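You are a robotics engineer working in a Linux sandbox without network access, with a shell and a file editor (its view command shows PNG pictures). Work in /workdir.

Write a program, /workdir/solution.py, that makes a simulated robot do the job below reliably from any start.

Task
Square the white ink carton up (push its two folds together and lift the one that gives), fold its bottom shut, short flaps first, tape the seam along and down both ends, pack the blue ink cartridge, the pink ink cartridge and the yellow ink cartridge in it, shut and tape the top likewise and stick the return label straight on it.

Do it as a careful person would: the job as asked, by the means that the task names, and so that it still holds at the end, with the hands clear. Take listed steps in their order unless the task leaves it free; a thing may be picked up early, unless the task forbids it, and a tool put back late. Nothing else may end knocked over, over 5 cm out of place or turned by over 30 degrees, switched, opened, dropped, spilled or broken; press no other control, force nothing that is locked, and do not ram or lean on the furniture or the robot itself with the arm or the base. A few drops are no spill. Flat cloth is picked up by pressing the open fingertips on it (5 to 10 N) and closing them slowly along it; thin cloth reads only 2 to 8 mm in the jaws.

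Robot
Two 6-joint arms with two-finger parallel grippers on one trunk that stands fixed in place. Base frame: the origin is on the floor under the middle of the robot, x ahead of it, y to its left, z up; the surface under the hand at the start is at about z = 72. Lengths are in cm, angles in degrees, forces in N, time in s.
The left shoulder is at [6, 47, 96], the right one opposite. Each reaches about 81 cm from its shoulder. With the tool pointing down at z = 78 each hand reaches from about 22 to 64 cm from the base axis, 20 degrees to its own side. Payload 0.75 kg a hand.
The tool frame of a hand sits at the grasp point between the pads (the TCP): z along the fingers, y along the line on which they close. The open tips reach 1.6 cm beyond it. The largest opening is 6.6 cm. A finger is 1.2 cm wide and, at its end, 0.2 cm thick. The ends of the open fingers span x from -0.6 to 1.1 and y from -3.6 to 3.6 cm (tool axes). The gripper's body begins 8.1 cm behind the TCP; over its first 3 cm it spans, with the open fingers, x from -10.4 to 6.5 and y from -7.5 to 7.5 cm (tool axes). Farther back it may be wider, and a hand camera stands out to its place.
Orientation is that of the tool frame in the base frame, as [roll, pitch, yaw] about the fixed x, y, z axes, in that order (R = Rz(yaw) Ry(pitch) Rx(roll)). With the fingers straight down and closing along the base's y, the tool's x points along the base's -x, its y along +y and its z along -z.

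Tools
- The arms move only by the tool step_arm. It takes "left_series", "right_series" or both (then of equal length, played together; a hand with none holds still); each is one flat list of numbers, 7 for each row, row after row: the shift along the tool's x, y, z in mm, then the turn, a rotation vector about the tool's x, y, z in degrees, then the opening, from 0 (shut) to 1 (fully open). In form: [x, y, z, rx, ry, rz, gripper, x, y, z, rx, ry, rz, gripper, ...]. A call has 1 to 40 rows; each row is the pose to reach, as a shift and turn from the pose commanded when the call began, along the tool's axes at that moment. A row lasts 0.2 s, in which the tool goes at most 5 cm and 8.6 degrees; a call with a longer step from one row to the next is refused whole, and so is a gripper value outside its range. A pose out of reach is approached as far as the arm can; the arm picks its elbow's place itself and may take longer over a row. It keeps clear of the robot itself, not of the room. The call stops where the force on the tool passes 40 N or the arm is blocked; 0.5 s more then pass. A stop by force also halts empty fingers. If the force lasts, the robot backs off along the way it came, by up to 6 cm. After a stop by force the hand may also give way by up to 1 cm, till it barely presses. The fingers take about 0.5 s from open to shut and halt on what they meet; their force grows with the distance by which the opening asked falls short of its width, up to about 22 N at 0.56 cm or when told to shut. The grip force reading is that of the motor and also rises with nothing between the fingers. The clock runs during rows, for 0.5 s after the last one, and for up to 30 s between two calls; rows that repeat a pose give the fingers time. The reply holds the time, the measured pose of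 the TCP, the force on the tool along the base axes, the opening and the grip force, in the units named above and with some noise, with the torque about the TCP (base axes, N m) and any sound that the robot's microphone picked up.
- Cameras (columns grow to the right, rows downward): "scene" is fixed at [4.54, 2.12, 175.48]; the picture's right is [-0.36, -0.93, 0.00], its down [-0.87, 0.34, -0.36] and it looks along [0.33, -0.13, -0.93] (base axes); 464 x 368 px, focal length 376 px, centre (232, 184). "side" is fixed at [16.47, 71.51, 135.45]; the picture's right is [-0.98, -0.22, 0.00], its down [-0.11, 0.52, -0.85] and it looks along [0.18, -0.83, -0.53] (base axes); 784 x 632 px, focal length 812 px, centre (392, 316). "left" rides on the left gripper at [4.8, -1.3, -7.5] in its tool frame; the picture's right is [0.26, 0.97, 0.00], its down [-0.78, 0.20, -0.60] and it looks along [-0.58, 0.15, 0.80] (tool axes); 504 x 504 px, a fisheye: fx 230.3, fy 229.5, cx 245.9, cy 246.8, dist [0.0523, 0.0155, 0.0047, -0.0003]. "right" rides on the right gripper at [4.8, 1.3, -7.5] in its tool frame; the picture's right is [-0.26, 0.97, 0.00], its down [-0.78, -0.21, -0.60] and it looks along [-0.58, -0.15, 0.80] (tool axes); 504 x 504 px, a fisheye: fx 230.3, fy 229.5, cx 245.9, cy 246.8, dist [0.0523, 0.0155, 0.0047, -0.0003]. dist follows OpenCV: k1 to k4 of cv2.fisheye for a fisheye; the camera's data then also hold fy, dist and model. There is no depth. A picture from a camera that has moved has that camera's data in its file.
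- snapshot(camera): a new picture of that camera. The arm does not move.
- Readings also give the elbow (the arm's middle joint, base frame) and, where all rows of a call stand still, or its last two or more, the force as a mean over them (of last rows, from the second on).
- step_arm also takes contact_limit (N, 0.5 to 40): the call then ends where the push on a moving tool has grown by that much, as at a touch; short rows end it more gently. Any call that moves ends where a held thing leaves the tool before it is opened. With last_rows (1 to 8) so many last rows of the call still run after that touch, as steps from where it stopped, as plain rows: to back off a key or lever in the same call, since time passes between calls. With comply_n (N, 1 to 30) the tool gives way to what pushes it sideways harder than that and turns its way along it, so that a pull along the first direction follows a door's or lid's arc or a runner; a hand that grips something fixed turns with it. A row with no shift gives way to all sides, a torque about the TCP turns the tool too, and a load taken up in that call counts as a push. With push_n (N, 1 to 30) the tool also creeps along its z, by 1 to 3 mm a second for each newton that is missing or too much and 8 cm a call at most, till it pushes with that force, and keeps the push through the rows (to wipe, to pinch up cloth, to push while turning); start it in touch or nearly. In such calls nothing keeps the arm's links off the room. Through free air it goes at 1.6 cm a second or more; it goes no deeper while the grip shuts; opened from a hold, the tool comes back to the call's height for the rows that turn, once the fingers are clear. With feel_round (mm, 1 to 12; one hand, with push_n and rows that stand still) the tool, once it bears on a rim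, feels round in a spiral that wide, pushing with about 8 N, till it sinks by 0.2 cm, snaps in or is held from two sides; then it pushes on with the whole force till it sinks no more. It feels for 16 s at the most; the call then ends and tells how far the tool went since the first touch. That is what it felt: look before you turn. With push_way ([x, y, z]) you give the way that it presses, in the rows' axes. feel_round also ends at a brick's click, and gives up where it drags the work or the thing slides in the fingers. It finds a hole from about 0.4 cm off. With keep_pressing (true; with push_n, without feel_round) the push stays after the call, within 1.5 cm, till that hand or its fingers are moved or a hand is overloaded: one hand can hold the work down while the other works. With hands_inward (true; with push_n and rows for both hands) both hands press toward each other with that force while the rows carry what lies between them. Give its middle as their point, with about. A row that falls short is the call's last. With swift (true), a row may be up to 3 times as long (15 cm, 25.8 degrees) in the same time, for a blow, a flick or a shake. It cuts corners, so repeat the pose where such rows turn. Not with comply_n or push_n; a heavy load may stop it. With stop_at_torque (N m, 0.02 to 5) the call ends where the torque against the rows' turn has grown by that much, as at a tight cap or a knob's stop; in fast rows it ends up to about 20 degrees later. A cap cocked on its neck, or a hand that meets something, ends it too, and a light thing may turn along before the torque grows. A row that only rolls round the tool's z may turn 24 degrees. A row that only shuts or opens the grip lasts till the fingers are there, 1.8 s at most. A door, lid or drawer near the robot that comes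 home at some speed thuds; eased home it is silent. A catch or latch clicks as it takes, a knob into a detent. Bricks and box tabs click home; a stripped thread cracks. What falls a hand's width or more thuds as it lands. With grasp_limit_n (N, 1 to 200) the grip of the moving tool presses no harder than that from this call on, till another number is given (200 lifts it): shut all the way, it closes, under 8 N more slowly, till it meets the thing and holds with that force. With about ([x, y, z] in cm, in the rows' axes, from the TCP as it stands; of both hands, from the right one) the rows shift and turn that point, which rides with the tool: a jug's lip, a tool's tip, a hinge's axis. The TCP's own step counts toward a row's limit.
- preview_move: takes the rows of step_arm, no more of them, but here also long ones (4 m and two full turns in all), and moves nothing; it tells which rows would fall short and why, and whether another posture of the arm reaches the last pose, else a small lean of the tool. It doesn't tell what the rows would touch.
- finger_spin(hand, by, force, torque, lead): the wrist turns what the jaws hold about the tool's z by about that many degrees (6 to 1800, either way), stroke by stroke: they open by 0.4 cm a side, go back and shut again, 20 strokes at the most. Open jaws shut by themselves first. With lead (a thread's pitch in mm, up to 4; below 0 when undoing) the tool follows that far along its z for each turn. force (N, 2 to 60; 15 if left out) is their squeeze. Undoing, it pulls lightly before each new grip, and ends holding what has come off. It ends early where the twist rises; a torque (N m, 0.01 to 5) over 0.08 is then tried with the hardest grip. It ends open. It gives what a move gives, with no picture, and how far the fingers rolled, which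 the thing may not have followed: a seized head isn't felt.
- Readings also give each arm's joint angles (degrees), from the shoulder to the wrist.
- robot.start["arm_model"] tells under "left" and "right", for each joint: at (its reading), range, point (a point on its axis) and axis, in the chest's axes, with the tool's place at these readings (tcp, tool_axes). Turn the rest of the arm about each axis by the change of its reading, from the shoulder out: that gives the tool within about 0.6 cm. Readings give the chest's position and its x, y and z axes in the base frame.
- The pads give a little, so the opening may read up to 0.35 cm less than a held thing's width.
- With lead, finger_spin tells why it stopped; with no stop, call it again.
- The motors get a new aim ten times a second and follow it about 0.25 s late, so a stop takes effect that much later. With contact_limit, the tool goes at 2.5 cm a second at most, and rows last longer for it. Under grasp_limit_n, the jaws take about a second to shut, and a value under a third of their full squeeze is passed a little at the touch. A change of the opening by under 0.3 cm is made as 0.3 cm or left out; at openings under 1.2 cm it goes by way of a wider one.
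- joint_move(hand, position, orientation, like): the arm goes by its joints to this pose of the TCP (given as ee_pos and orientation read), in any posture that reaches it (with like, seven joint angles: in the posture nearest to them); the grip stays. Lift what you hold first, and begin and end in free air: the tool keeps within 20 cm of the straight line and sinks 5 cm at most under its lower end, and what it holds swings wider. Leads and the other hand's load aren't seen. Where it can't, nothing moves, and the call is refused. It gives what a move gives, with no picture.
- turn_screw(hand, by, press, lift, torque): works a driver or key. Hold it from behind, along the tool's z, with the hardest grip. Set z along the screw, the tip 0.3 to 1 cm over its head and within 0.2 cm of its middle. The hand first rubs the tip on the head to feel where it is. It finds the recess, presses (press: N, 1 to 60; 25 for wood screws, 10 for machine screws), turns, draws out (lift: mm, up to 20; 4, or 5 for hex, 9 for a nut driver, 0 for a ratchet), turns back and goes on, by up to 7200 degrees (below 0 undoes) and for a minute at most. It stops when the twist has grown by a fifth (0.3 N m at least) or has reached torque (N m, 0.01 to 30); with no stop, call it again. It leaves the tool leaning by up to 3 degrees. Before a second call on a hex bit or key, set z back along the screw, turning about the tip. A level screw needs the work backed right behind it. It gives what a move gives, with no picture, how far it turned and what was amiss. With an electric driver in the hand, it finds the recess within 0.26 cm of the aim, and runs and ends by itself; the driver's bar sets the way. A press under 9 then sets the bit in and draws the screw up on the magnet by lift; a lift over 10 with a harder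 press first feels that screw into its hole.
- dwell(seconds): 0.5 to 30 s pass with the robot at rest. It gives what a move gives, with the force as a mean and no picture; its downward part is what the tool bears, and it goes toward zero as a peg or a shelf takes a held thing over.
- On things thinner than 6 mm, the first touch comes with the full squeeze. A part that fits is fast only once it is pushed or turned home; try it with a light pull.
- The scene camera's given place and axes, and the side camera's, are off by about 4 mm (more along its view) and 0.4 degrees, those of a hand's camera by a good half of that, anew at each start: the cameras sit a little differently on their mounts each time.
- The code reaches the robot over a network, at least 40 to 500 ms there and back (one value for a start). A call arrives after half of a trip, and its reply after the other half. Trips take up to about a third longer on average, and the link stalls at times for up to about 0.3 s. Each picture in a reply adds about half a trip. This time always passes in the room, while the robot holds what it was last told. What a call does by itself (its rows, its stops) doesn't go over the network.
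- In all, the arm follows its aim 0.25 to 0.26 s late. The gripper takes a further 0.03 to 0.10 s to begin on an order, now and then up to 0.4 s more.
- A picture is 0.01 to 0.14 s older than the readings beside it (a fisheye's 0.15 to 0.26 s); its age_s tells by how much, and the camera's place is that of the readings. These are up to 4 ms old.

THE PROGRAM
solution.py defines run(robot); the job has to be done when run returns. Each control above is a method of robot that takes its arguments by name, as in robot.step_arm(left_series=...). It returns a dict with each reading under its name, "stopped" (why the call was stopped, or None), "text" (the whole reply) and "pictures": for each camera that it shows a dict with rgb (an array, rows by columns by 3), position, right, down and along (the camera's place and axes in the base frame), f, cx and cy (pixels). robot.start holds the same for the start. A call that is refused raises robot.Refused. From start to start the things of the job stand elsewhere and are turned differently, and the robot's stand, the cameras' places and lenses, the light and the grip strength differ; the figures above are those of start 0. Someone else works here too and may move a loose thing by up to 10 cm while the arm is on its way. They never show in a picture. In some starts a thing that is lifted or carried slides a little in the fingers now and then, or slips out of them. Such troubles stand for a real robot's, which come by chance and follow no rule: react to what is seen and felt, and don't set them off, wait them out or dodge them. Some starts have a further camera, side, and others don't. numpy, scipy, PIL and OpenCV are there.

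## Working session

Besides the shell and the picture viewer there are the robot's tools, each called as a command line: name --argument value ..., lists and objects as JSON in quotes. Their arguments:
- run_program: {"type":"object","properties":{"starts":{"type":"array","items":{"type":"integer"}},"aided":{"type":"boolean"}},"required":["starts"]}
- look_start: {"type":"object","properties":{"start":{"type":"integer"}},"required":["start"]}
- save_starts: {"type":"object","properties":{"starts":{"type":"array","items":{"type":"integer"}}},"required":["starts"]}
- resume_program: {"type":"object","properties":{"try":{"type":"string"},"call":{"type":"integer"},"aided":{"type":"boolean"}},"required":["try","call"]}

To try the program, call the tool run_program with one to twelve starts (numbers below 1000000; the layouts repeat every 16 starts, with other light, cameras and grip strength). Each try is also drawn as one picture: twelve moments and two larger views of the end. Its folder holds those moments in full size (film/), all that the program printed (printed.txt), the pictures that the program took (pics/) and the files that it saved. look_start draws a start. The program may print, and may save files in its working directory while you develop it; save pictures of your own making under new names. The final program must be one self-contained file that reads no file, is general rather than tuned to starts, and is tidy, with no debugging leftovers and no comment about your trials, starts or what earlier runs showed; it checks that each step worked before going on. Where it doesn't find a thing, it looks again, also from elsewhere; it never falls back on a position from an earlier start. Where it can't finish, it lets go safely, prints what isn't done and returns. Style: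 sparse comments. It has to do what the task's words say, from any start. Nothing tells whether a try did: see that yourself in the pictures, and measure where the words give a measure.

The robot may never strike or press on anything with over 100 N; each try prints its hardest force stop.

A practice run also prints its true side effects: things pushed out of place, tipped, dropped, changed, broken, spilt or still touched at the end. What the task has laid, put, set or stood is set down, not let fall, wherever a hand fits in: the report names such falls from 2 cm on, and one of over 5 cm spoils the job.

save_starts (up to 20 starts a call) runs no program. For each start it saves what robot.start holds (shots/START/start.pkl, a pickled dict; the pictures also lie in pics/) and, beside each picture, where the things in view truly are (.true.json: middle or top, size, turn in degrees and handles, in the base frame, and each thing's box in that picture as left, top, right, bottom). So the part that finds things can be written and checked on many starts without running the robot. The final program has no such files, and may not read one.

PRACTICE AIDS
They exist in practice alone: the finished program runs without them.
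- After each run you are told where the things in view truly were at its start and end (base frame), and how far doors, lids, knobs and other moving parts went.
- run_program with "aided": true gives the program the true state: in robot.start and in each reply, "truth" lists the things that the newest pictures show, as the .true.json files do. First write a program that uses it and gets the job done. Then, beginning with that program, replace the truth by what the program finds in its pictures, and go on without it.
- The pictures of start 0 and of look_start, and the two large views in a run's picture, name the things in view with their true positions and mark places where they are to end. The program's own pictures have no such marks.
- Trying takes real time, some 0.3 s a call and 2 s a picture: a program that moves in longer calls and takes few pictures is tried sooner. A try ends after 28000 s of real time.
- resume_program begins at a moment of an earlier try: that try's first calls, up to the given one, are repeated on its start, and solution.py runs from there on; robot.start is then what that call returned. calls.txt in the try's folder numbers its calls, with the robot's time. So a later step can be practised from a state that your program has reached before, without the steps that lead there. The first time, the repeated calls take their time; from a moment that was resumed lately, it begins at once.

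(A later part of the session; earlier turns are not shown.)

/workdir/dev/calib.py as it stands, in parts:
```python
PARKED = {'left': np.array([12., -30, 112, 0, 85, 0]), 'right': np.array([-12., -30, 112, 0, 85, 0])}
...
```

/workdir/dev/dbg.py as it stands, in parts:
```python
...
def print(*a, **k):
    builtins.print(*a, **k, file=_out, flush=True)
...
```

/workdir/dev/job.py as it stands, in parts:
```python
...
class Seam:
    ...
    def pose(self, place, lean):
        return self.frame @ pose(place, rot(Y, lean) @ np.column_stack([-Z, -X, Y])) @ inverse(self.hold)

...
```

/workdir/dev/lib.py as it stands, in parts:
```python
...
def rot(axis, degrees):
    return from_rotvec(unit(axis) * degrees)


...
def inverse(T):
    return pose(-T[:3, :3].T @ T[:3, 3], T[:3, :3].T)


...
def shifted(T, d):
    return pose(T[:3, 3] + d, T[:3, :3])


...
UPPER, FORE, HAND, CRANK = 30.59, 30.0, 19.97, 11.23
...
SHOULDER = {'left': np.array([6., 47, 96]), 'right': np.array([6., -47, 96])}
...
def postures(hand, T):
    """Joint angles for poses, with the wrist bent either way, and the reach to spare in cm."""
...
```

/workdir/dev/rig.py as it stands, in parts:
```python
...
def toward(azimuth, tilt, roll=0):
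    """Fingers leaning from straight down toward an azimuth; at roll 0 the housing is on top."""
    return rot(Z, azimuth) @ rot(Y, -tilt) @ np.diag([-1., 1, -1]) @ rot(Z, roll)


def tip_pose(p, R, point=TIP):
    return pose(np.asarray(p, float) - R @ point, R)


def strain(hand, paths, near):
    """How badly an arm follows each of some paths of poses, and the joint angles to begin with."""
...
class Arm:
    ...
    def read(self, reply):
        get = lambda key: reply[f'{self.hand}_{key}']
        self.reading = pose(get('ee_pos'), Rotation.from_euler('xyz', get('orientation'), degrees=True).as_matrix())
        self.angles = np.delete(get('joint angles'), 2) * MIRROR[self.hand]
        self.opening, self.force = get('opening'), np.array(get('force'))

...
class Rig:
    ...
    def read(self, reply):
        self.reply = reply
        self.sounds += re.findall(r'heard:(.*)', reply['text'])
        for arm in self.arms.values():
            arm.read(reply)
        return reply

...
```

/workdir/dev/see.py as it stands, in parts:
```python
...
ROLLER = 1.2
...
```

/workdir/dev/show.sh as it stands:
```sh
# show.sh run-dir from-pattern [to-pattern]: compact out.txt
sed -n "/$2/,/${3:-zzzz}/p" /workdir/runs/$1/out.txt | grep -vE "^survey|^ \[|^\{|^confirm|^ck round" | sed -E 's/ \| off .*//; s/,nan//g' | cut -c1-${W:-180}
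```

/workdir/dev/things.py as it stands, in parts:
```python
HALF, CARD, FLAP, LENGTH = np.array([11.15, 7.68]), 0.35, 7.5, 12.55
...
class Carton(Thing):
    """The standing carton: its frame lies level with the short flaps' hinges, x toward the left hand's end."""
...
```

View /tmp/a.png

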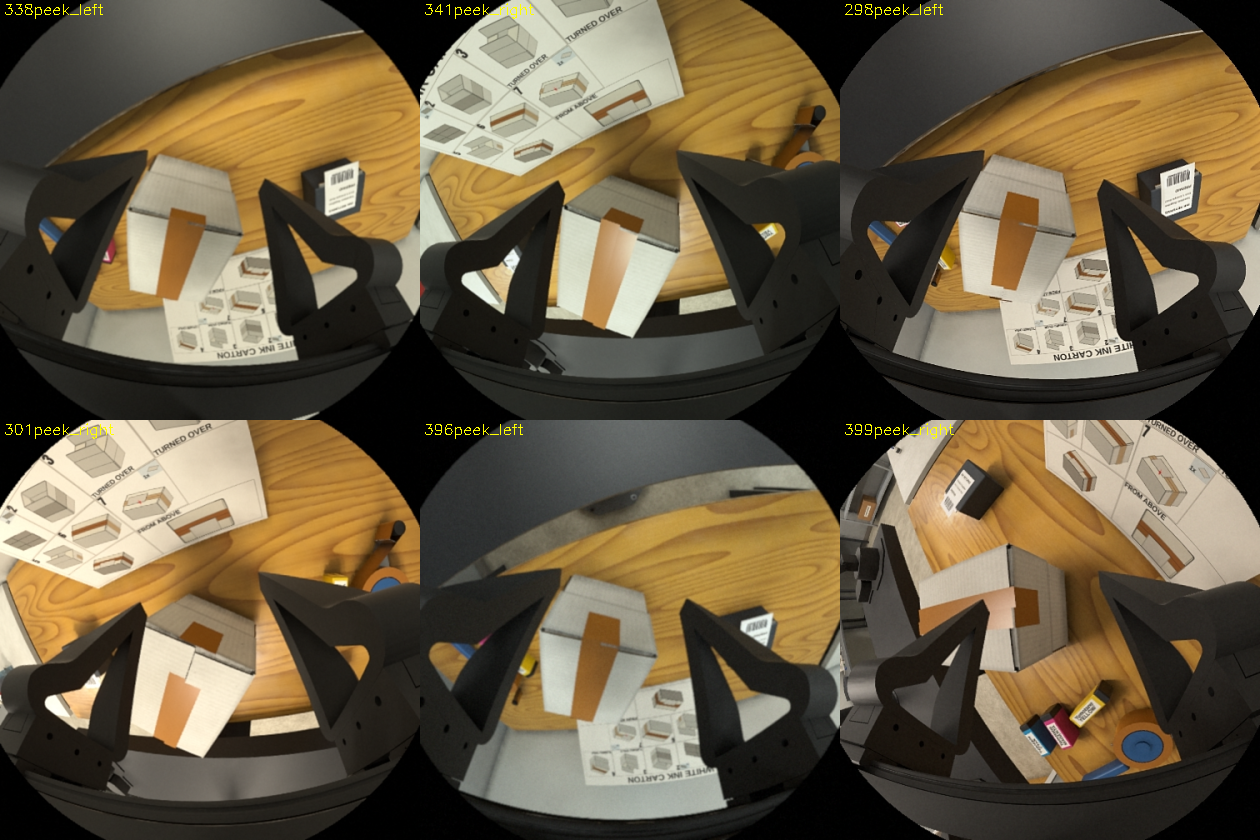

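```bash
cd /workdir; awk '/^#240$/,/^#242$/' runs/083_start0/replies.txt | cut -c1-300 | head -30;  awk '/^#260$/,/^#262$/' runs/083_start0/replies.txt | cut -c1-300 | head -30; W=150 bash dev/show.sh 082_start3 'ck gun' '#### 4' | head -120
```

```text
#240
time_s: 612.2
left_ee_pos: [37.9, -5.41, 91.72]
left_orientation: [-177.9, 39.5, 146.0]
left_force: [-0.4, 0.2, 14.4]
left_mean force: [-0.01, -0.35, 14.24]
left_ft_torque: [-0.04, -0.08, 0.0]
left_opening: 6.51
left_grip_force: 0.0
left_joint angles: [64.0, 33.8, 0.0, 76.7, -28.6, 36.7, 47.4]
left_elbow: [15.49, 27.6, 117.6]
right_ee_pos: [61.04, -21.66, 100.61]
right_orientation: [148.0, 37.6, -151.0]
right_force: [13.0, 0.4, -3.7]
right_mean force: [13.21, 1.48, -3.23]
right_ft_torque: [-0.16, -0.2, 0.09]
right_opening: 2.19
right_grip_force: 22.4
right_joint angles: [12.2, 36.0, 0.0, 59.3, 45.8, 66.2, -40.2]
right_elbow: [27.89, -42.2, 116.81]
right joints allow a turn about the tool's z of: [210.0, -130.0]
chest position: [-0.03, 0.0, 96.0]
chest axes: [[1.0, 0.0, 0.0001], [0.0, 1.0, 0.0], [-0.0001, 0.0, 1.0]]

#242
#260
time_s: 641.4
left_ee_pos: [37.91, -5.4, 91.72]
left_orientation: [-178.0, 39.5, 146.0]
left_force: [0.2, -0.3, 14.3]
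left_ft_torque: [0.0, -0.05, -0.01]
left_opening: 6.51
left_grip_force: 0.0
left_joint angles: [64.0, 33.8, 0.0, 76.7, -28.6, 36.7, 47.3]
left_elbow: [15.49, 27.6, 117.6]
right_ee_pos: [47.4, -11.29, 110.59]
right_orientation: [-175.8, 58.9, -125.9]
right_force: [6.2, 2.3, 3.6]
right_still pressing with: 4
right_ft_torque: [-0.1, 0.25, 0.09]
right_opening: 2.19
right_grip_force: 22.2
right_joint angles: [36.9, 4.3, 0.0, 94.4, 25.4, 25.1, -32.3]
right_elbow: [12.51, -42.12, 125.5]
right joints allow a turn about the tool's z of: [200.0, -140.0]
chest position: [-0.03, 0.0, 96.0]
chest axes: [[1.0, 0.0, 0.0002], [0.0, 1.0, 0.0], [-0.0002, 0.0, 1.0]]
heard: rip

#262
ck gun 238 t 683 real 1226
 244 -13.1,-5.3,-30.0 p0,0 at -13.0,-0.1,-5.8 ang -30,0,0 lag 0.4,0.5,0.3 fit 48,-0,-4 19.2,1.2 0.23 o2.18 F 5,5,-7
 246 -13.1,-5.3,-30.0 p0,0 at -13.2,0.2,-5.7 ang -30,-0,-0 lag 0.4,0.2,0.6 fit 48,-0,-4 19.2,1.2 0.23 o2.18 F 2,3,-6
 248 -13.1,-5.3,-30.0 p0,0 at -13.1,-0.1,-4.7 ang -30,-0,0 lag 0.3,0.3,0.1 fit 48,-1,-4 19.2,1.2 0.24 o2.18 F 7,7,-7
 250 -12.5,-5.3,-30.0 p5,0 at -12.6,-0.4,-5.5 ang -30,-0,0 lag -0.4,0.6,0.1 fit 48,-1,-4 19.2,1.2 0.23 o2.18 F -7,-5,-3
 252 -12.5,-3.9,-30.0 p5,1 at -12.6,-0.0,-3.8 ang -29,-0,1 lag -0.3,0.5,-0.1 fit 48,-2,-3 19.2,1.2 0.23 o2.22 F -3,2,-4
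 254 -12.5,-2.4,-30.0 p5,1 at -12.6,0.0,-2.8 ang -30,-0,0 lag -0.1,0.4,0.1 fit 48,-2,-3 19.2,1.2 0.23 o2.22 F -9,-5,-2
 256 -12.5,-1.0,-30.0 p5,1 at -12.2,-0.4,0.2 ang -30,-1,0 lag -0.6,0.8,-1.1 fit 48,-3,-3 19.2,1.2 0.24 o2.22 F -1,1,-2 rip
256leg l 38.1,-6.3,90.2 lag -0.3,0.1,-0.1 F -1,-0,14 | r 62.8,-21.9,104.3 lag -0.1,-0.6,-0.9 F 0,-2,-2 |  C=[37.4, -14.4, 84.6]/-36/90 bb=90 fb=90 ft=
  !! 259 ['stopped in row 8 (right hand): the force on the tool passed its limit at 40 N (the readings are from after the stop); the commanded pose is
 260 -10.6,1.9,5.0 p0,0 at -13.2,1.3,-6.5 ang -30,4,2 lag 0.0,0.0,0.0 fit 48,-2,-3 19.1,1.2 0.25 o2.22 F 10,9,-7 snap
 262 -10.6,1.9,5.0 p0,0 at -10.6,-1.0,2.4 ang 4,-1,2 lag 0.5,1.0,-0.6 fit 48,-0,-2 19.3,1.2 0.24 o2.18 F -3,-6,-3 snap
 264 -10.6,1.9,5.0 p0,0 at -10.5,-0.2,2.0 ang 6,-2,1 lag 0.5,1.1,-0.7 fit 48,-0,-2 19.3,1.2 0.24 o2.18 F -4,-7,0 snap
 266 -10.6,1.2,5.0 p-0,-6 at -10.4,0.5,1.8 ang 5,0,0 lag 0.4,0.4,0.2 fit 48,-0,-2 19.3,1.2 0.24 o2.18 F 2,3,-7 snap
 268 -7.6,1.2,5.0 p1,-6 at -7.3,-0.4,1.8 ang 5,-0,1 lag 0.1,0.8,-0.1 fit 48,-0,-2 19.3,1.2 0.24 o2.18 F -1,-4,0 snap
 270 -4.6,1.2,8.2 p1,-6 at -4.3,0.0,1.8 ang 8,-0,0 lag -0.1,0.8,0.0 fit 48,0,-2 19.3,1.2 0.22 o2.18 F -0,0,-3 snap
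 272 -10.6,1.9,5.0 p0,0 at -11.2,-0.0,2.9 ang 6,-2,1 lag 0.4,0.8,-1.0 fit 48,-0,-1 19.3,1.2 0.24 o2.18 F 1,4,-6 snap
 274 -10.6,1.9,5.0 p0,0 at -10.9,-0.2,1.9 ang 6,-2,0 lag 0.7,1.1,-1.0 fit 48,0,-1 19.3,1.2 0.24 o2.18 F -2,-2,-4 snap
 276 -10.6,1.2,5.0 p-0,-8 at -10.4,0.5,2.1 ang 6,-0,0 lag 0.5,0.3,-0.1 fit 48,-0,-2 19.3,1.2 0.24 o2.18 F 1,5,-6 snap
 278 -7.6,1.2,5.0 p1,-8 at -7.1,-0.5,2.0 ang 5,-0,0 lag -0.0,0.7,0.1 fit 48,0,-1 19.3,1.2 0.23 o2.18 F -0,1,-4 snap
 280 -4.6,1.2,8.2 p1,-8 at -4.5,-0.0,1.9 ang 8,-0,0 lag -0.1,0.8,0.0 fit 48,0,-1 19.3,1.2 0.22 o2.18 F 0,-1,-1 snap
 282 -10.6,1.9,5.0 p0,0 at -11.1,-0.1,3.1 ang 6,-2,1 lag 0.4,0.8,-1.1 fit 48,0,-1 19.3,1.2 0.23 o2.18 F -2,-1,-3 snap
 284 -10.6,1.9,5.0 p0,0 at -10.7,-0.3,2.1 ang 6,-2,0 lag 0.5,1.1,-1.2 fit 48,0,-1 19.3,1.2 0.23 o2.18 F -1,-3,-2 snap
 286 -10.6,1.2,5.0 p-0,-9 at -10.6,0.5,1.8 ang 6,0,0 lag 0.5,0.3,0.3 fit 48,0,-1 19.3,1.2 0.24 o2.18 F 2,4,-4 snap
 288 -7.6,1.2,5.0 p1,-9 at -7.2,-0.2,1.8 ang 5,0,0 lag 0.2,0.6,0.0 fit 47,0,-1 19.3,1.2 0.24 o2.18 F -1,-4,4 snap
 290 -4.6,1.2,8.2 p1,-9 at -4.3,-0.1,1.8 ang 8,-0,0 lag -0.1,0.7,0.0 fit 47,0,-1 19.3,1.2 0.22 o2.18 F -1,-5,2 snap
 292 -10.6,1.9,5.0 p0,0 at -11.1,0.1,3.0 ang 6,-1,1 lag 0.4,0.7,-1.0 fit 47,0,-1 19.3,1.2 0.24 o2.18 F 2,3,-7 snap
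 294 -10.6,1.9,5.0 p0,0 at -10.9,-0.3,2.1 ang 6,-2,0 lag 0.7,0.9,-1.2 fit 47,0,-1 19.3,1.2 0.24 o2.18 F -2,-3,-2 snap
 296 -10.6,1.2,5.0 p-0,-10 at -10.4,0.5,2.3 ang 6,0,0 lag 0.4,0.2,-0.2 fit 47,0,-1 19.3,1.2 0.25 o2.18 F 1,1,-3 snap
 298 -7.6,1.2,5.0 p1,-10 at -7.4,-0.2,1.8 ang 5,1,0 lag 0.3,0.5,0.4 fit 47,0,-1 19.3,1.2 0.25 o2.18 F -2,-2,1 snap
 300 -4.6,1.2,8.2 p1,-10 at -4.3,-0.0,1.8 ang 8,-0,0 lag -0.0,0.6,0.0 fit 47,1,-1 19.3,1.2 0.23 o2.18 F -1,0,-0 snap
 302 -10.6,1.9,5.0 p0,0 at -10.9,-0.3,2.9 ang 5,-1,0 lag 0.3,0.9,-1.0 fit 47,1,-1 19.3,1.2 0.25 o2.18 F -1,-4,-3 snap
 304 -10.6,1.9,5.0 p0,0 at -11.0,-0.1,2.0 ang 6,-2,1 lag 0.7,1.0,-1.1 fit 47,1,-1 19.3,1.2 0.25 o2.18 F -2,-3,-2 snap
Again: the tape does not run.
find q0.91 carton 42.1,-9.2,143.7,86.6,79,70,90,58 err 0.4,-0.7,-0.3,-3.4,4
  bare 0.8991236
318held l 38.3,-6.2,90.5 lag -0.3,-0.1,-0.4 F 2,-2,11 | r 30.2,-52.3,108.3 lag -0.4,0.2,-0.3 F -1,0,-1 |  C=[37.2, -14.7, 84.7]/-36/90 bb=88 bt=8 fb=8
  choose gun_path [-4  0] 1.4
  choose gun_path [-10   0] 2.2
ck gun 327 t 898 real 1733
 333 -13.1,-5.3,-30.0 p0,0 at -13.0,0.1,-5.4 ang -29,-0,-0 lag -0.1,-0.1,0.0 fit 42,-1,0 19.6,-0.8 0.24 o2.18 F -5,-5,-2 snap rip
 335 -12.5,-5.3,-30.0 p5,0 at -12.4,-0.0,-5.3 ang -30,0,0 lag -0.8,-0.1,-0.1 fit 42,-2,1 19.6,-0.9 0.24 o2.18 F -2,1,-5 snap rip
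 337 -12.5,-3.9,-30.0 p5,1 at -12.4,-0.2,-4.2 ang -28,-0,0 lag -0.4,-0.0,-0.2 fit 42,-4,1 19.7,-0.9 0.23 o2.18 F -10,-4,-4 snap rip
 339 -12.5,-2.4,-30.0 p5,1 at -12.3,-0.0,-2.6 ang -29,-0,0 lag -0.2,-0.1,-0.1 fit 42,-4,1 19.7,-0.9 0.24 o2.18 F -5,-1,-4 snap rip
 341 -12.5,-1.0,-30.0 p5,1 at -11.9,-0.1,0.2 ang -31,-3,-0 lag -0.6,0.1,-0.6 fit 44,-3,1 19.0,-0.2 0.31 o2.22 F -15,-8,3 snap rip
341leg l 38.3,-6.0,90.2 lag -0.2,-0.3,-0.1 F 1,-0,13 | r 61.5,-23.6,104.0 lag 0.4,-0.1,-0.4 F 17,-2,3 |  C=[37.2, -14.5, 84.6]/-36/90 bb=90 bt=9 fb=90
 345 -10.6,1.9,5.0 p0,0 at -10.5,0.5,1.2 ang 3,-0,-1 lag 0.1,-0.4,0.1 fit 45,-1,1 19.1,-0.1 0.31 o2.18 F -2,-2,-4 snap
 347 -10.6,1.9,5.0 p0,0 at -10.4,0.1,1.6 ang 6,0,-1 lag -0.1,-0.3,0.3 fit 44,-1,1 19.1,-0.0 0.32 o2.18 F -0,-2,-5 snap
 349 -10.6,1.2,5.0 p-0,-6 at -10.9,0.4,1.1 ang 6,1,-1 lag 0.1,-0.8,0.6 fit 45,-1,1 19.1,-0.1 0.32 o2.18 F -2,-1,0 snap
 351 -7.6,1.2,5.0 p1,-6 at -7.5,-0.5,1.1 ang 6,-0,-0 lag 0.1,-0.3,0.0 fit 45,-0,1 19.1,-0.2 0.32 o2.18 F -1,1,2 snap rip
 353 -4.6,1.2,8.2 p1,-6 at -4.4,-0.0,1.1 ang 9,-0,-1 lag -0.1,-0.3,-0.0 fit 45,-0,1 19.1,-0.1 0.30 o2.18 F -2,-4,5 snap rip
ck beside 356 t 964 real 1902
 358 -4.6,1.2,8.2 p-0,-6 at -4.5,-0.0,1.1 ang 9,-0,-1 lag -0.1,-0.4,-0.0 fit 45,0,1 19.1,-0.1 0.30 o2.18 F -1,-1,2 snap
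 360 -1.6,1.2,12.3 p1,-6 at -1.8,-0.1,1.1 ang 14,-0,-1 lag 0.2,-0.3,-0.0 fit 45,0,1 19.1,-0.1 0.29 o2.18 F -1,1,1 snap rip
 362 1.4,1.2,16.4 p1,-6 at 1.5,0.3,1.1 ang 18,-0,-1 lag 0.0,-0.6,-0.0 fit 45,0,1 19.1,-0.1 0.29 o2.18 F -1,3,-1 snap rip
 364 4.4,1.2,20.4 p1,-6 at 4.0,-0.4,1.2 ang 22,-0,-1 lag 0.5,-0.2,-0.0 fit 45,1,1 19.1,-0.1 0.29 o2.18 F -1,-4,3 snap rip
 366 7.4,1.2,24.5 p1,-6 at 7.4,0.2,1.2 ang 27,-1,-1 lag 0.4,-0.4,0.0 fit 45,0,0 19.1,-0.1 0.28 o2.18 F -0,1,1 snap rip rip
 368 10.4,1.2,28.0 p1,-6 at 10.3,-0.1,1.2 ang 31,-0,-1 lag 0.5,-0.2,-0.0 fit 45,0,0 19.1,-0.1 0.28 o2.18 F -1,-0,1 snap rip
 370 13.2,-1.0,54.0 p0,0 at 13.3,-0.3,-0.4 ang 57,-1,-1 lag 0.4,0.1,-0.6 fit 45,0,0 19.2,-0.2 0.27 o2.18 F 3,-4,-3 snap
 372 13.2,-1.0,54.0 p0,0 at 13.2,-0.0,-1.2 ang 57,-1,-1 lag 0.4,0.1,-0.4 fit 45,0,0 19.2,-0.1 0.28 o2.18 F -1,1,-6 snap
 374 12.5,-1.0,54.0 p-5,-0 at 13.1,-0.0,-1.2 ang 55,-1,-1 lag 0.6,0.1,-0.8 fit 45,3,0 19.2,-0.2 0.29 o2.18 F 6,-2,-4 snap rip
 376 12.5,-2.4,54.0 p-5,-1 at 13.1,0.0,-2.7 ang 56,-1,-0 lag 0.4,0.3,-0.9 fit 44,4,0 19.2,-0.2 0.29 o2.22 F 6,-2,-4 snap rip
 378 12.5,-3.9,54.0 p-5,-1 at 12.8,0.2,-4.3 ang 56,-0,0 lag 0.4,0.3,-0.6 fit 44,4,1 19.2,-0.1 0.30 o2.22 F 2,2,-5 snap rip
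 380 12.5,-5.3,54.0 p-5,-1 at 12.5,0.5,-5.3 ang 56,0,-0 lag 0.4,0.1,-0.7 fit 42,5,2 19.2,-0.1 0.31 o2.26 F 9,-3,-2 snap
380leg l 42.1,-2.3,89.9 lag 0.0,-0.1,0.2 F 5,-2,13 | r 21.1,6.4,97.5 lag 0.3,-0.1,-0.0 F -6,7,-2 |  C=[38.0, -14.7, 84.6]/-33/90 bb=90 bt=9 fb=90 lb=9
 384 12.5,-5.3,46.0 p-4,-0 at 12.6,0.5,-5.4 ang 48,-1,-0 lag 0.2,0.3,-0.8 fit 42,6,2 19.2,-0.1 0.29 o2.26 F 9,-4,-1 snap
386taped l 42.0,-2.4,99.2 lag 0.1,0.1,-0.3 F 4,-5,2 | r 21.3,6.6,111.4 lag 0.7,-0.2,0.7 F -0,-1,-6 |  C=[37.9, -14.5, 84.6]/-33/90 bb=90 bt=8 fb=90 ft
find q0.93 carton 42.2,-8.6,147.2,87.6,90,90,90,90 err 0.2,-0.5,0.2,-2.4
  bare 0.0
  choose peek [ 12 330   0 150] 0.3
  choose peek [  9 120  40 210] 0.6
ck after 3 401 t 1086 real 2151
#### 4 turn it over
```

```bash
cd /workdir; cat > /tmp/t4.py <<'EOF'
exec(open('/workdir/dev/env.py').read())
end = HALF[0] + CARD / 2 + ROLLER
def check(way, place, droop, far=61, near=-28):
    top = shifted(Carton(way, *place).frame, 0.52 * Z)
    hold = pose([0.35, 0, 0.5], rot(Y, -droop) @ rot(X, 180)) @ pose([18.7, -3.25, 1.45])
    P = lambda x, z, lean: top @ pose([x, 0, z], rot(Y, lean) @ np.column_stack([-Z, -X, Y])) @ inverse(hold)
    path = np.array([P(*p) for p in ((-end - 2, 2, -15), (-end - .5, -5.2, near), (-end, -1.5, near), (-end-.3, 2, -15), (-10.6, 1.9, 5), (0, 1.2, 15), (10.4, 1.2, 28), (end + .8, -1.2, far), (end, -5.2, far), (end + 3, -5, 40))])
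    Q, spare = postures('right', path)
    c, q = strain('right', path, PARKED['right'])
    side = np.abs(Q[:, 0] - q).sum(1).argmin()
    W = path[:, :3, 3] - HAND * path[:, :3, 2]
    r = np.linalg.norm((W - SHOULDER['right'])[:, :2], axis=1)
    astride = lambda z: top @ tip_pose([5, 0, z], toward(180, 40))
    beside = lambda z: top @ tip_pose([4, -5.6, z], toward(123, 40, -90))
    L = np.array([astride(9), astride(0), beside(3), beside(0)])
    cl = strain('left', L, PARKED['left'])[0]; sl = postures('left', L)[1].min()
    return 'cost %.1f r %s sh %.0f q4 %.0f wrist %s | left %.1f %.1f' % (c, r[[0, 1, 3, 8]].round(0), Q[side][:4, 1].max(), np.abs(Q[side][:, 4]).min(), W[8].round(0), cl, sl)
for place in ([42, -9, 143], [39, -11, 143], [39, -11, 138], [37, -9, 138], [37, -11, 143], [40,-12,135], [38, -10, 133], [36, -8, 135]):
    for way, droop in (('down', 47), ('down', 33), ('up', 47), ('up', 33)):
        print(place, way, droop, check(way, np.array(place, float), droop))
EOF
python3 /tmp/t4.py 2>&1 | cut -c1-150; W=170 bash dev/show.sh 082_start7 'ck gun' '#### 4' | head -24; W=170 bash dev/show.sh 082_start9 'ck gun' '#### 4' | head -14
```

```text
[42, -9, 143] down 47 cost 0.6 r [51. 55. 50. 53.] sh 43 q4 46 wrist [  2.   6. 104.] | left 0.3 7.3
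[42, -9, 143] down 33 cost 0.3 r [48. 51. 47. 48.] sh 35 q4 24 wrist [  3.   1. 102.] | left 0.3 7.3
[42, -9, 143] up 47 cost 0.6 r [51. 55. 50. 53.] sh 46 q4 33 wrist [ 2.  6. 97.] | left 0.4 8.7
[42, -9, 143] up 33 cost 1.3 r [48. 51. 47. 48.] sh 40 q4 11 wrist [ 3.  1. 95.] | left 0.4 8.7
[39, -11, 143] down 47 cost 0.2 r [48. 52. 47. 51.] sh 34 q4 45 wrist [ -1.   4. 104.] | left 0.3 6.7
[39, -11, 143] down 33 cost 0.4 r [45. 48. 44. 46.] sh 29 q4 23 wrist [ -0.  -1. 102.] | left 0.3 6.7
[39, -11, 143] up 47 cost 0.4 r [48. 52. 47. 51.] sh 38 q4 32 wrist [-1.  4. 97.] | left 0.4 8.9
[39, -11, 143] up 33 cost 1.2 r [45. 48. 44. 46.] sh 35 q4 11 wrist [-0. -1. 95.] | left 0.4 8.9
[39, -11, 138] down 47 cost 0.5 r [45. 49. 44. 54.] sh 28 q4 48 wrist [  1.   7. 104.] | left 0.3 6.7
[39, -11, 138] down 33 cost 0.2 r [42. 45. 41. 50.] sh 23 q4 27 wrist [  1.   2. 102.] | left 0.3 6.7
[39, -11, 138] up 47 cost 0.6 r [45. 49. 44. 54.] sh 33 q4 35 wrist [ 1.  7. 97.] | left 0.5 8.0
[39, -11, 138] up 33 cost 1.0 r [42. 45. 41. 50.] sh 30 q4 17 wrist [ 1.  2. 95.] | left 0.5 8.0
[37, -9, 138] down 47 cost 0.9 r [44. 47. 43. 57.] sh 25 q4 48 wrist [ -1.   9. 104.] | left 0.3 9.4
[37, -9, 138] down 33 cost 0.3 r [41. 43. 40. 52.] sh 20 q4 27 wrist [ -1.   4. 102.] | left 0.3 9.4
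[37, -9, 138] up 47 cost 1.0 r [44. 47. 43. 57.] sh 30 q4 34 wrist [-1.  9. 97.] | left 0.4 10.9
[37, -9, 138] up 33 cost 1.2 r [41. 43. 40. 52.] sh 27 q4 15 wrist [-1.  4. 95.] | left 0.4 10.9
[37, -11, 143] down 47 cost 0.2 r [46. 50. 45. 51.] sh 30 q4 46 wrist [ -3.   4. 104.] | left 0.3 7.3
[37, -11, 143] down 33 cost 0.3 r [43. 46. 42. 47.] sh 25 q4 24 wrist [ -2.  -1. 102.] | left 0.3 7.3
[37, -11, 143] up 47 cost 0.4 r [46. 50. 45. 51.] sh 34 q4 33 wrist [-3.  4. 97.] | left 0.3 9.6
[37, -11, 143] up 33 cost 1.1 r [43. 46. 42. 47.] sh 31 q4 13 wrist [-2. -1. 95.] | left 0.3 9.6
[40, -12, 135] down 47 cost 0.6 r [45. 48. 44. 55.] sh 27 q4 48 wrist [  3.   8. 104.] | left 0.5 4.5
[40, -12, 135] down 33 cost 0.2 r [41. 44. 40. 51.] sh 22 q4 28 wrist [  3.   3. 102.] | left 0.5 4.5
[40, -12, 135] up 47 cost 0.7 r [45. 48. 44. 55.] sh 32 q4 35 wrist [ 3.  8. 97.] | left 0.6 5.8
[40, -12, 135] up 33 cost 1.0 r [41. 44. 40. 51.] sh 29 q4 17 wrist [ 3.  3. 95.] | left 0.6 5.8
[38, -10, 133] down 47 cost 5.7 r [42. 45. 41. 59.] sh 21 q4 47 wrist [  1.  11. 104.] | left 0.3 6.6
[38, -10, 133] down 33 cost 0.4 r [39. 41. 38. 54.] sh 17 q4 26 wrist [  1.   7. 102.] | left 0.3 6.6
[38, -10, 133] up 47 cost 2.5 r [42. 45. 41. 59.] sh 27 q4 33 wrist [ 1. 11. 97.] | left 0.8 8.0
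[38, -10, 133] up 33 cost 1.5 r [39. 41. 38. 54.] sh 24 q4 12 wrist [ 1.  7. 95.] | left 0.8 8.0
[36, -8, 135] down 47 cost 11.0 r [42. 45. 41. 60.] sh 20 q4 47 wrist [ -1.  12. 104.] | left 0.3 9.9
[36, -8, 135] down 33 cost 0.6 r [38. 41. 38. 55.] sh 16 q4 25 wrist [ -1.   7. 102.] | left 0.3 9.9
[36, -8, 135] up 47 cost 8.0 r [42. 45. 41. 60.] sh 26 q4 33 wrist [-1. 12. 97.] | left 0.6 11.4
[36, -8, 135] up 33 cost 1.7 r [38. 41. 38. 55.] sh 24 q4 12 wrist [-1.  7. 95.] | left 0.6 11.4
ck gun 283 t 652 real 1239
Again: the gun is not in the hand.
find q0.92 carton 42.1,-9.2,142.9,85.8,75,57,94,57 err -0.0,-0.7,-0.1,-4.2,3
  bare 0.8668718
292held l 38.2,-6.3,90.2 lag -0.1,0.2,-0.0 F 2,-3,11 | r 29.9,-52.4,108.1 lag -0.0,0.3,-0.0 F 1,0,-0 |  C=[37.5, -14.5, 84.7]/-37/90 bb=90 bt=1 fb=90 lb=98 LW=87 rb=91
  choose gun_path [0 0] 0.8
  choose gun_path [8 0] 1.5
ck gun 301 t 702 real 1332
 306 -13.1,-5.3,-30.0 p0,0 at -13.6,0.1,-6.2 ang -28,0,1 lag 0.1,-0.0,0.5 fit 45,1,-3 19.4,1.7 0.17 o2.17 F -1,-1,-4
 308 -13.1,-5.3,-30.0 p0,0 at -13.0,-0.1,-5.3 ang -30,-0,1 lag -0.0,0.0,0.5 fit 45,1,-3 19.4,1.7 0.17 o2.17 F -5,-5,-2
 310 -12.5,-5.3,-30.0 p5,0 at -12.5,-0.0,-5.4 ang -30,0,1 lag -1.0,0.0,0.2 fit 45,-1,-3 19.4,1.7 0.17 o2.17 F -6,-5,-3
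 312 -12.5,-3.9,-30.0 p5,1 at -12.5,0.1,-5.0 ang -27,0,-0 lag -1.3,0.0,0.4 fit 45,-5,-4 19.4,1.7 0.16 o2.20 F 2,4,-6
 314 -12.5,-2.4,-30.0 p5,1 at -12.5,0.1,-2.7 ang -30,-0,0 lag -0.2,-0.1,0.4 fit 45,-6,-4 19.4,1.8 0.16 o2.20 F -11,-6,-0 rip
 316 -12.5,-1.0,-30.0 p5,1 at -12.5,0.0,-0.8 ang -30,-0,-0 lag -0.0,-0.1,0.2 fit 45,-6,-4 19.4,1.8 0.16 o2.20 F -6,-2,-3 rip
316leg l 38.3,-6.2,90.1 lag -0.2,0.1,0.0 F 2,-2,13 | r 63.2,-22.0,103.7 lag 0.0,0.1,0.2 F 6,-2,-3 |  C=[37.5, -14.4, 84.7]/-37/90 bb=90 fb=90 lb=98 LW=87 rb=91
  !! 319 ['stopped in row 7 (right hand): the arm was blocked; the commanded pose is now the measured one']
 320 -10.6,1.9,5.0 p0,0 at -12.5,0.8,-5.7 ang -30,5,2 lag -0.1,0.0,0.0 fit 45,-6,-4 19.5,1.7 0.18 o2.20 F 8,7,-6 snap
  !! 321 ['stopped in row 5 (right hand): the arm was blocked; the commanded pose is now the measured one']
 322 -10.6,1.9,5.0 p0,0 at -12.5,1.7,-9.7 ang -30,7,4 lag -0.0,0.0,0.0 fit 45,-6,-4 19.5,1.7 0.18 o2.20 F 7,8,-6 snap
  !! 323 ['stopped in row 6 (right hand): the arm was blocked; the commanded pose is now the measured one']
 324 -10.6,1.9,5.0 p0,0 at -12.3,2.7,-13.3 ang -29,8,5 lag -0.0,0.1,-0.1 fit 45,-5,-4 19.4,1.8 0.19 o2.20 F 8,8,-5 snap
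  !! 325 ['stopped in row 7 (right hand): the arm was blocked; the commanded pose is now the measured one']
 326 -10.6,1.2,5.0 p-0,-6 at -11.3,4.6,-16.3 ang -31,10,5 lag -0.0,0.0,-0.0 fit 44,-2,-6 19.4,1.8 0.20 o2.17 F 6,8,-3 snap
 329 -7.6,1.2,5.0 p1,-6 at -10.8,4.9,-1.7 ang 11,3,-2 lag 1.7,-1.0,1.8 fit 44,-6,-7 19.5,1.8 0.17 o2.20 F -6,-4,-3 snap
ck gun 201 t 509 real 947
 206 -13.1,-5.3,-30.0 p0,0 at -13.0,0.1,-4.0 ang -30,-0,0 lag 0.1,-0.3,-0.3 fit 48,-0,-0 19.2,1.2 0.23 o2.18 F 5,5,-6
 208 -13.1,-5.3,-30.0 p0,0 at -13.2,-0.0,-5.5 ang -30,0,0 lag 0.2,-0.3,-0.2 fit 48,-0,-0 19.2,1.2 0.22 o2.18 F -6,-6,-2
 210 -12.5,-5.3,-30.0 p5,0 at -12.5,-0.1,-4.8 ang -31,0,1 lag -0.8,-0.2,-0.6 fit 48,-0,-0 19.2,1.2 0.23 o2.18 F 4,6,-7
 212 -12.5,-3.9,-30.0 p5,1 at -12.4,0.1,-4.8 ang -30,0,0 lag -0.4,-0.2,-0.1 fit 48,-2,-0 19.2,1.2 0.22 o2.21 F -5,-1,-4
 214 -12.5,-2.4,-30.0 p5,1 at -12.5,0.1,-2.2 ang -29,0,0 lag -0.4,-0.2,-0.6 fit 48,-3,-1 19.3,1.2 0.23 o2.25 F -3,1,-4
 216 -12.5,-1.0,-30.0 p5,1 at -12.4,0.0,-1.0 ang -29,0,0 lag -0.3,-0.3,-0.8 fit 48,-4,-1 19.3,1.2 0.24 o2.27 F -5,-1,-2
 218 -13.2,-5.3,-30.0 p0,0 at -13.7,-0.1,-5.2 ang -30,-0,0 lag 0.2,-0.1,-0.8 fit 48,-4,-1 19.3,1.2 0.22 o2.27 F 11,10,-7
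 220 -13.2,-5.3,-30.0 p0,0 at -13.2,0.3,-7.0 ang -31,1,1 lag 0.1,-0.4,0.8 fit 48,-4,-1 19.3,1.2 0.23 o2.27 F -10,-11,-3
 222 -13.2,-5.3,-30.0 p0,0 at -13.2,-0.1,-4.2 ang -30,0,0 lag 0.2,-0.3,-0.3 fit 48,-4,-1 19.3,1.2 0.23 o2.27 F 6,6,-6
 224 -12.5,-5.3,-30.0 p6,0 at -12.5,-0.4,-5.2 ang -31,0,0 lag -0.8,0.0,-0.4 fit 48,-4,-1 19.3,1.2 0.22 o2.27 F 1,5,-7
 226 -12.5,-3.9,-30.0 p6,1 at -12.4,0.3,-4.7 ang -29,1,0 lag -0.6,-0.2,-0.2 fit 48,-7,-1 19.4,1.2 0.23 o2.33 F -4,0,-7 rip
 228 -12.5,-2.4,-30.0 p6,1 at -12.4,0.8,-1.6 ang -29,2,-4 lag -0.4,-0.1,-1.3 fit 46,-8,-5 19.4,1.3 0.22 o2.37 F -2,3,-4 rip rip
 230 -12.5,-1.0,-30.0 p6,1 at -12.3,1.8,-4.4 ang -32,5,-2 lag -0.4,-0.5,2.4 fit 43,-9,-9 19.3,1.2 0.23 o2.42 F -23,-17,-4
```

```bash
cd /workdir; W=175 bash dev/show.sh 082_start6 '#### 1' '#### 3' | grep -vE 'skew[0-9]' | head -110
```

```text
#### 1 square the carton up
find q0.95 carton 38.1,-0.3,0.2,2.7
  choose squeeze [ 0 90] 4.3 | r strain 0.2 pink cartridge@3 -0.2 yellow cartridge@2 0.1
  choose squeeze [ 0 46 90] 35.4 | l strain 0.7 platform@1 -2.3 chest@1 -6.1
  choose draw [ 0 14  0] 0.6
  choose draw [40  5  0] 0.4
040drawn l 48.1,12.5,73.1 lag 0.4,0.5,-0.3 F -2,0,7 | r 48.5,-17.9,73.3 lag 0.0,0.4,-0.2 F -6,-6,11 |  C=[48.8, 4.9, 72.2]/-89/0 LW=2
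find q0.95 carton 49.2,4.7,0.7,2.6
  choose squeeze [ 0 90] 0.3
  choose squeeze [ 0 47 90] 0.8
050pinned l 37.5,3.9,72.5 lag 0.3,0.2,-0.1 F -5,4,16 | r 46.7,-19.9,75.2 lag -0.0,-0.0,-0.0 F 1,1,0 |  LW=2
055touch l 37.5,3.9,72.5 lag 0.3,0.2,-0.1 F -4,2,11 | r 46.9,-18.5,73.4 lag -0.1,0.2,-0.0 F -2,-5,0 |  LW=2
057a24 l 37.6,3.9,72.5 lag 0.2,0.1,-0.1 F -3,2,12 | r 46.9,-17.5,78.6 lag -0.2,0.6,0.6 F 1,-6,-2 |  fb=1 LW=22
060a95 l 37.7,3.9,72.5 lag 0.1,0.1,-0.1 F -3,0,12 | r 46.6,-2.4,86.7 lag -0.1,0.2,0.3 F -0,-1,-0 |  C=[49.9, 4.9, 72.2]/-89/0 LW=97
find q0.92 carton 50.2,4.6,1.4,44.5
  choose stand [ 20  30 -90   0] 1.3
069astride l 29.8,52.4,107.5 lag 0.0,-0.3,0.6 F 1,-0,0 | r 40.9,-1.1,82.6 lag -0.1,0.1,0.1 F -1,0,-0 |  LW=44
073pinched l 29.8,52.4,107.5 lag 0.0,-0.3,0.6 F 0,-0,0 | r 49.8,-0.7,92.7 lag 0.0,-0.0,0.1 F -1,-0,-1 |  C=[52.3, 4.5, 78.0]/-89/29 bb=-1 LW=47
076hang l 29.8,52.4,107.5 lag 0.0,-0.3,0.6 F 1,-0,-0 | r 47.5,-6.2,98.2 lag -0.0,0.0,0.0 F 0,-0,-2 |  C=[35.3, -1.9, 88.0]/-91/88 bb=-2 LW=52
079down l 29.8,52.4,107.5 lag 0.0,-0.3,0.6 F 0,0,-0 | r 47.4,-6.0,94.3 lag -0.1,-0.0,0.1 F -1,-0,-1 |  C=[34.8, -1.7, 84.7]/-90/90 LW=51
find q0.88 carton 41.1,-6.7,90.3,51.0,0,0,0,-0 err 0.3,-0.2,0.3,-0.4,0
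  choose overbend [65  0] 1.2
090astride l 35.2,8.7,85.0 lag 0.0,0.0,0.0 F -3,2,0 | r 46.8,-22.0,84.7 lag -0.0,-0.0,-0.1 F 1,-1,-0 |  C=[34.6, -1.8, 84.7]/-90/90 LW=51
find q0.90 carton 40.8,-8.0,66.0,96.2,0,-0,0,-0 err 0.2,-0.2,0.0,-0.2,0
ck after 1 104 t 229 real 431
#### 2 fold its bottom shut
find q0.90 carton 40.8,-8.0,66.0,96.2,0,-0,0,-0 err 0.2,-0.2,0.0,-0.2,0
  choose carry [ 0. -3. 24.  0. 62.] 1.3
  choose carry [  0.   0.   0. 180.  62.] 0.3
111carried l 29.9,52.1,108.1 lag -0.1,-0.0,-0.0 F 1,0,1 | r 34.5,-12.0,95.8 lag -0.0,0.2,0.5 F 3,4,1 |  C=[33.6, -11.8, 86.4]/-52/93 fb=-2 LW=88
find q0.86 carton 40.4,-7.6,128.1,86.2,0,0,0,0 err 0.5,-0.5,0.1,-3.8,0,0
  choose pinch [  0   8 180] 0.8
  choose pinch [0 8 0] 0.3
120pinched l 33.6,1.1,93.7 lag -0.2,0.1,0.2 F 5,-6,3 | r 47.3,-16.7,93.8 lag -0.1,0.3,0.1 F 1,-0,0 |  C=[34.1, -12.2, 84.6]/-52/90 lb=1 LW=90
  choose fingertip [300  13 270] 0.4
125half l 34.9,-1.0,94.6 lag 0.4,-0.2,-0.4 F -7,11,-3 | r 47.6,-17.1,93.8 lag -0.4,0.7,0.1 F 1,-5,-0 |  C=[34.4, -12.6, 84.7]/-52/90 lb=23 LW=89 rb=2
126folded l 36.6,-3.0,89.1 lag -0.0,0.2,-0.4 F -2,3,1 | r 47.4,-16.8,93.8 lag -0.2,0.5,0.1 F 0,-0,-0 |  C=[34.2, -12.4, 84.6]/-52/90 lb=97 LW=90 rb=1
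  choose crease [100   8   2] 1.5
  !! 132 ['stopped in row 7 (left hand): the held thing left the tool; the commanded pose is now the measured one']
133creased l 32.1,-0.5,86.7 lag 0.1,0.0,-0.0 F -0,0,-2 | r 47.2,-16.6,93.9 lag -0.0,0.2,0.0 F -0,-0,-0 |  C=[34.0, -12.1, 85.0]/-52/90 lb=163 LW=91 rb=2
  choose fingertip [120  13 120] 0.8
141half l 32.6,-1.1,89.4 lag -0.0,0.1,-1.0 F -1,1,-1 | r 46.1,-15.0,94.5 lag -0.7,0.9,-0.3 F 3,-2,1 |  C=[34.1, -12.1, 85.2]/-51/90 lb=115 LW=92 rb=28
142folded l 32.6,-1.1,89.4 lag -0.0,0.1,-1.0 F 0,-1,-0 | r 44.2,-12.5,89.1 lag 0.0,0.0,-0.4 F -1,-0,2 |  C=[34.1, -12.1, 85.1]/-51/90 bt=1 lb=114 LW=92 rb=98
  choose crease [90  8  2] 0.6
148creased l 32.7,-1.2,89.6 lag -0.1,0.2,-1.2 F -1,0,-1 | r 49.0,-14.1,89.6 lag -0.5,-0.6,-2.9 F -1,1,21 |  C=[34.7, -12.0, 84.7]/-49/90 bt=7 ft=-4 lb=98 LW=87 rb=91
153sprung l 32.5,-0.9,99.7 lag 0.0,-0.0,-0.8 F 1,-1,-1 | r 48.3,-14.4,98.7 lag -0.1,0.1,0.2 F -2,-1,-2 |  C=[33.9, -11.9, 84.6]/-49/90 bt=1 lb=98 LW=87 rb=53
find q0.80 carton 40.3,-7.5,131.6,87.1,95,0,95,0 err 0.6,-0.7,0.6,-2.9,0
  choose pinch [  0   0 180] 1.0
160pinched l 29.7,52.3,108.1 lag 0.2,-0.2,-0.1 F 1,1,0 | r 34.6,-12.8,94.2 lag -0.1,0.2,0.1 F 3,2,3 |  C=[33.8, -12.0, 84.6]/-48/90 bt=1 lb=98 LW=87 rb=52
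  choose fingertip [270  40 180] 0.9
163half l 45.7,-2.9,95.9 lag -1.7,-1.3,-0.9 F 5,7,2 | r 34.5,-13.0,94.2 lag 0.1,0.3,0.1 F -3,-3,3 |  C=[33.6, -12.3, 84.6]/-50/89 bb=4 bt=1 fb=4 ft=1 lb=98 LW=90 rb=53
164folded l 46.3,-3.7,92.4 lag -4.5,-2.5,-2.4 F 14,12,9 | r 34.2,-13.2,94.2 lag 0.3,0.6,0.1 F -9,-9,6 |  C=[33.2, -12.6, 84.6]/-51/90 bb=5 bt=-1 fb=3 ft=6 lb=98 LW=91 rb=53
167pressed l 46.2,-3.6,92.2 lag -4.4,-2.5,-2.3 F 19,8,27 | r 34.2,-13.2,94.2 lag 0.3,0.6,0.1 F -8,-10,5 |  C=[33.1, -12.6, 84.6]/-51/90 bb=6 bt=-1 fb=3 ft=6 lb=98 LW=91 rb=53
  choose fingertip [90 31  0] 0.3
  !! 171 ['stopped in row 8 (right hand): the held thing left the tool; the commanded pose is now the measured one']
  !! 173 ['stopped in row 7 (right hand): the force on the tool passed its limit at 40 N (the readings are from after the stop); the commanded pose is now the measured one']
173half l 45.4,-3.4,89.6 lag -3.6,-2.7,0.4 F 2,2,3 | r 33.2,-14.2,98.9 lag -0.0,0.0,0.0 F 3,1,4 |  C=[29.6, -16.1, 91.4]/-47/117 bb=1 bt=-44 fb=8 ft=2 lb=98 lt=1 LW=87 rb=52
  !! 174 ['stopped in row 9 (right hand): the force on the tool passed its limit at 40 N (the readings are from after the stop); the commanded pose is now the measured one']
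174folded l 50.6,1.1,89.8 lag -8.8,-7.2,0.2 F 6,-1,-0 | r 37.3,-9.9,96.0 lag 0.0,0.0,0.0 F 1,1,2 |  C=[34.6, -10.8, 88.5]/-49/110 bb=2 bt=11 fb=6 ft=1 lb=98 lt=3 LW=88 rb=52 r
178shut l 51.6,2.2,103.7 lag -8.2,-6.9,-3.4 F -5,3,-3 | r 37.1,-10.7,99.7 lag -0.0,0.3,0.6 F -1,1,-3 |  C=[38.2, -8.7, 84.6]/-45/90 bb=2 bt=2 fb=1 ft=1 lb=98 lt=1 LW=88 rb=52 
Again: an arm did not get where it should.
Again: an arm did not get where it should.
Again: an arm did not get where it should.
FAILED it does not work out
```

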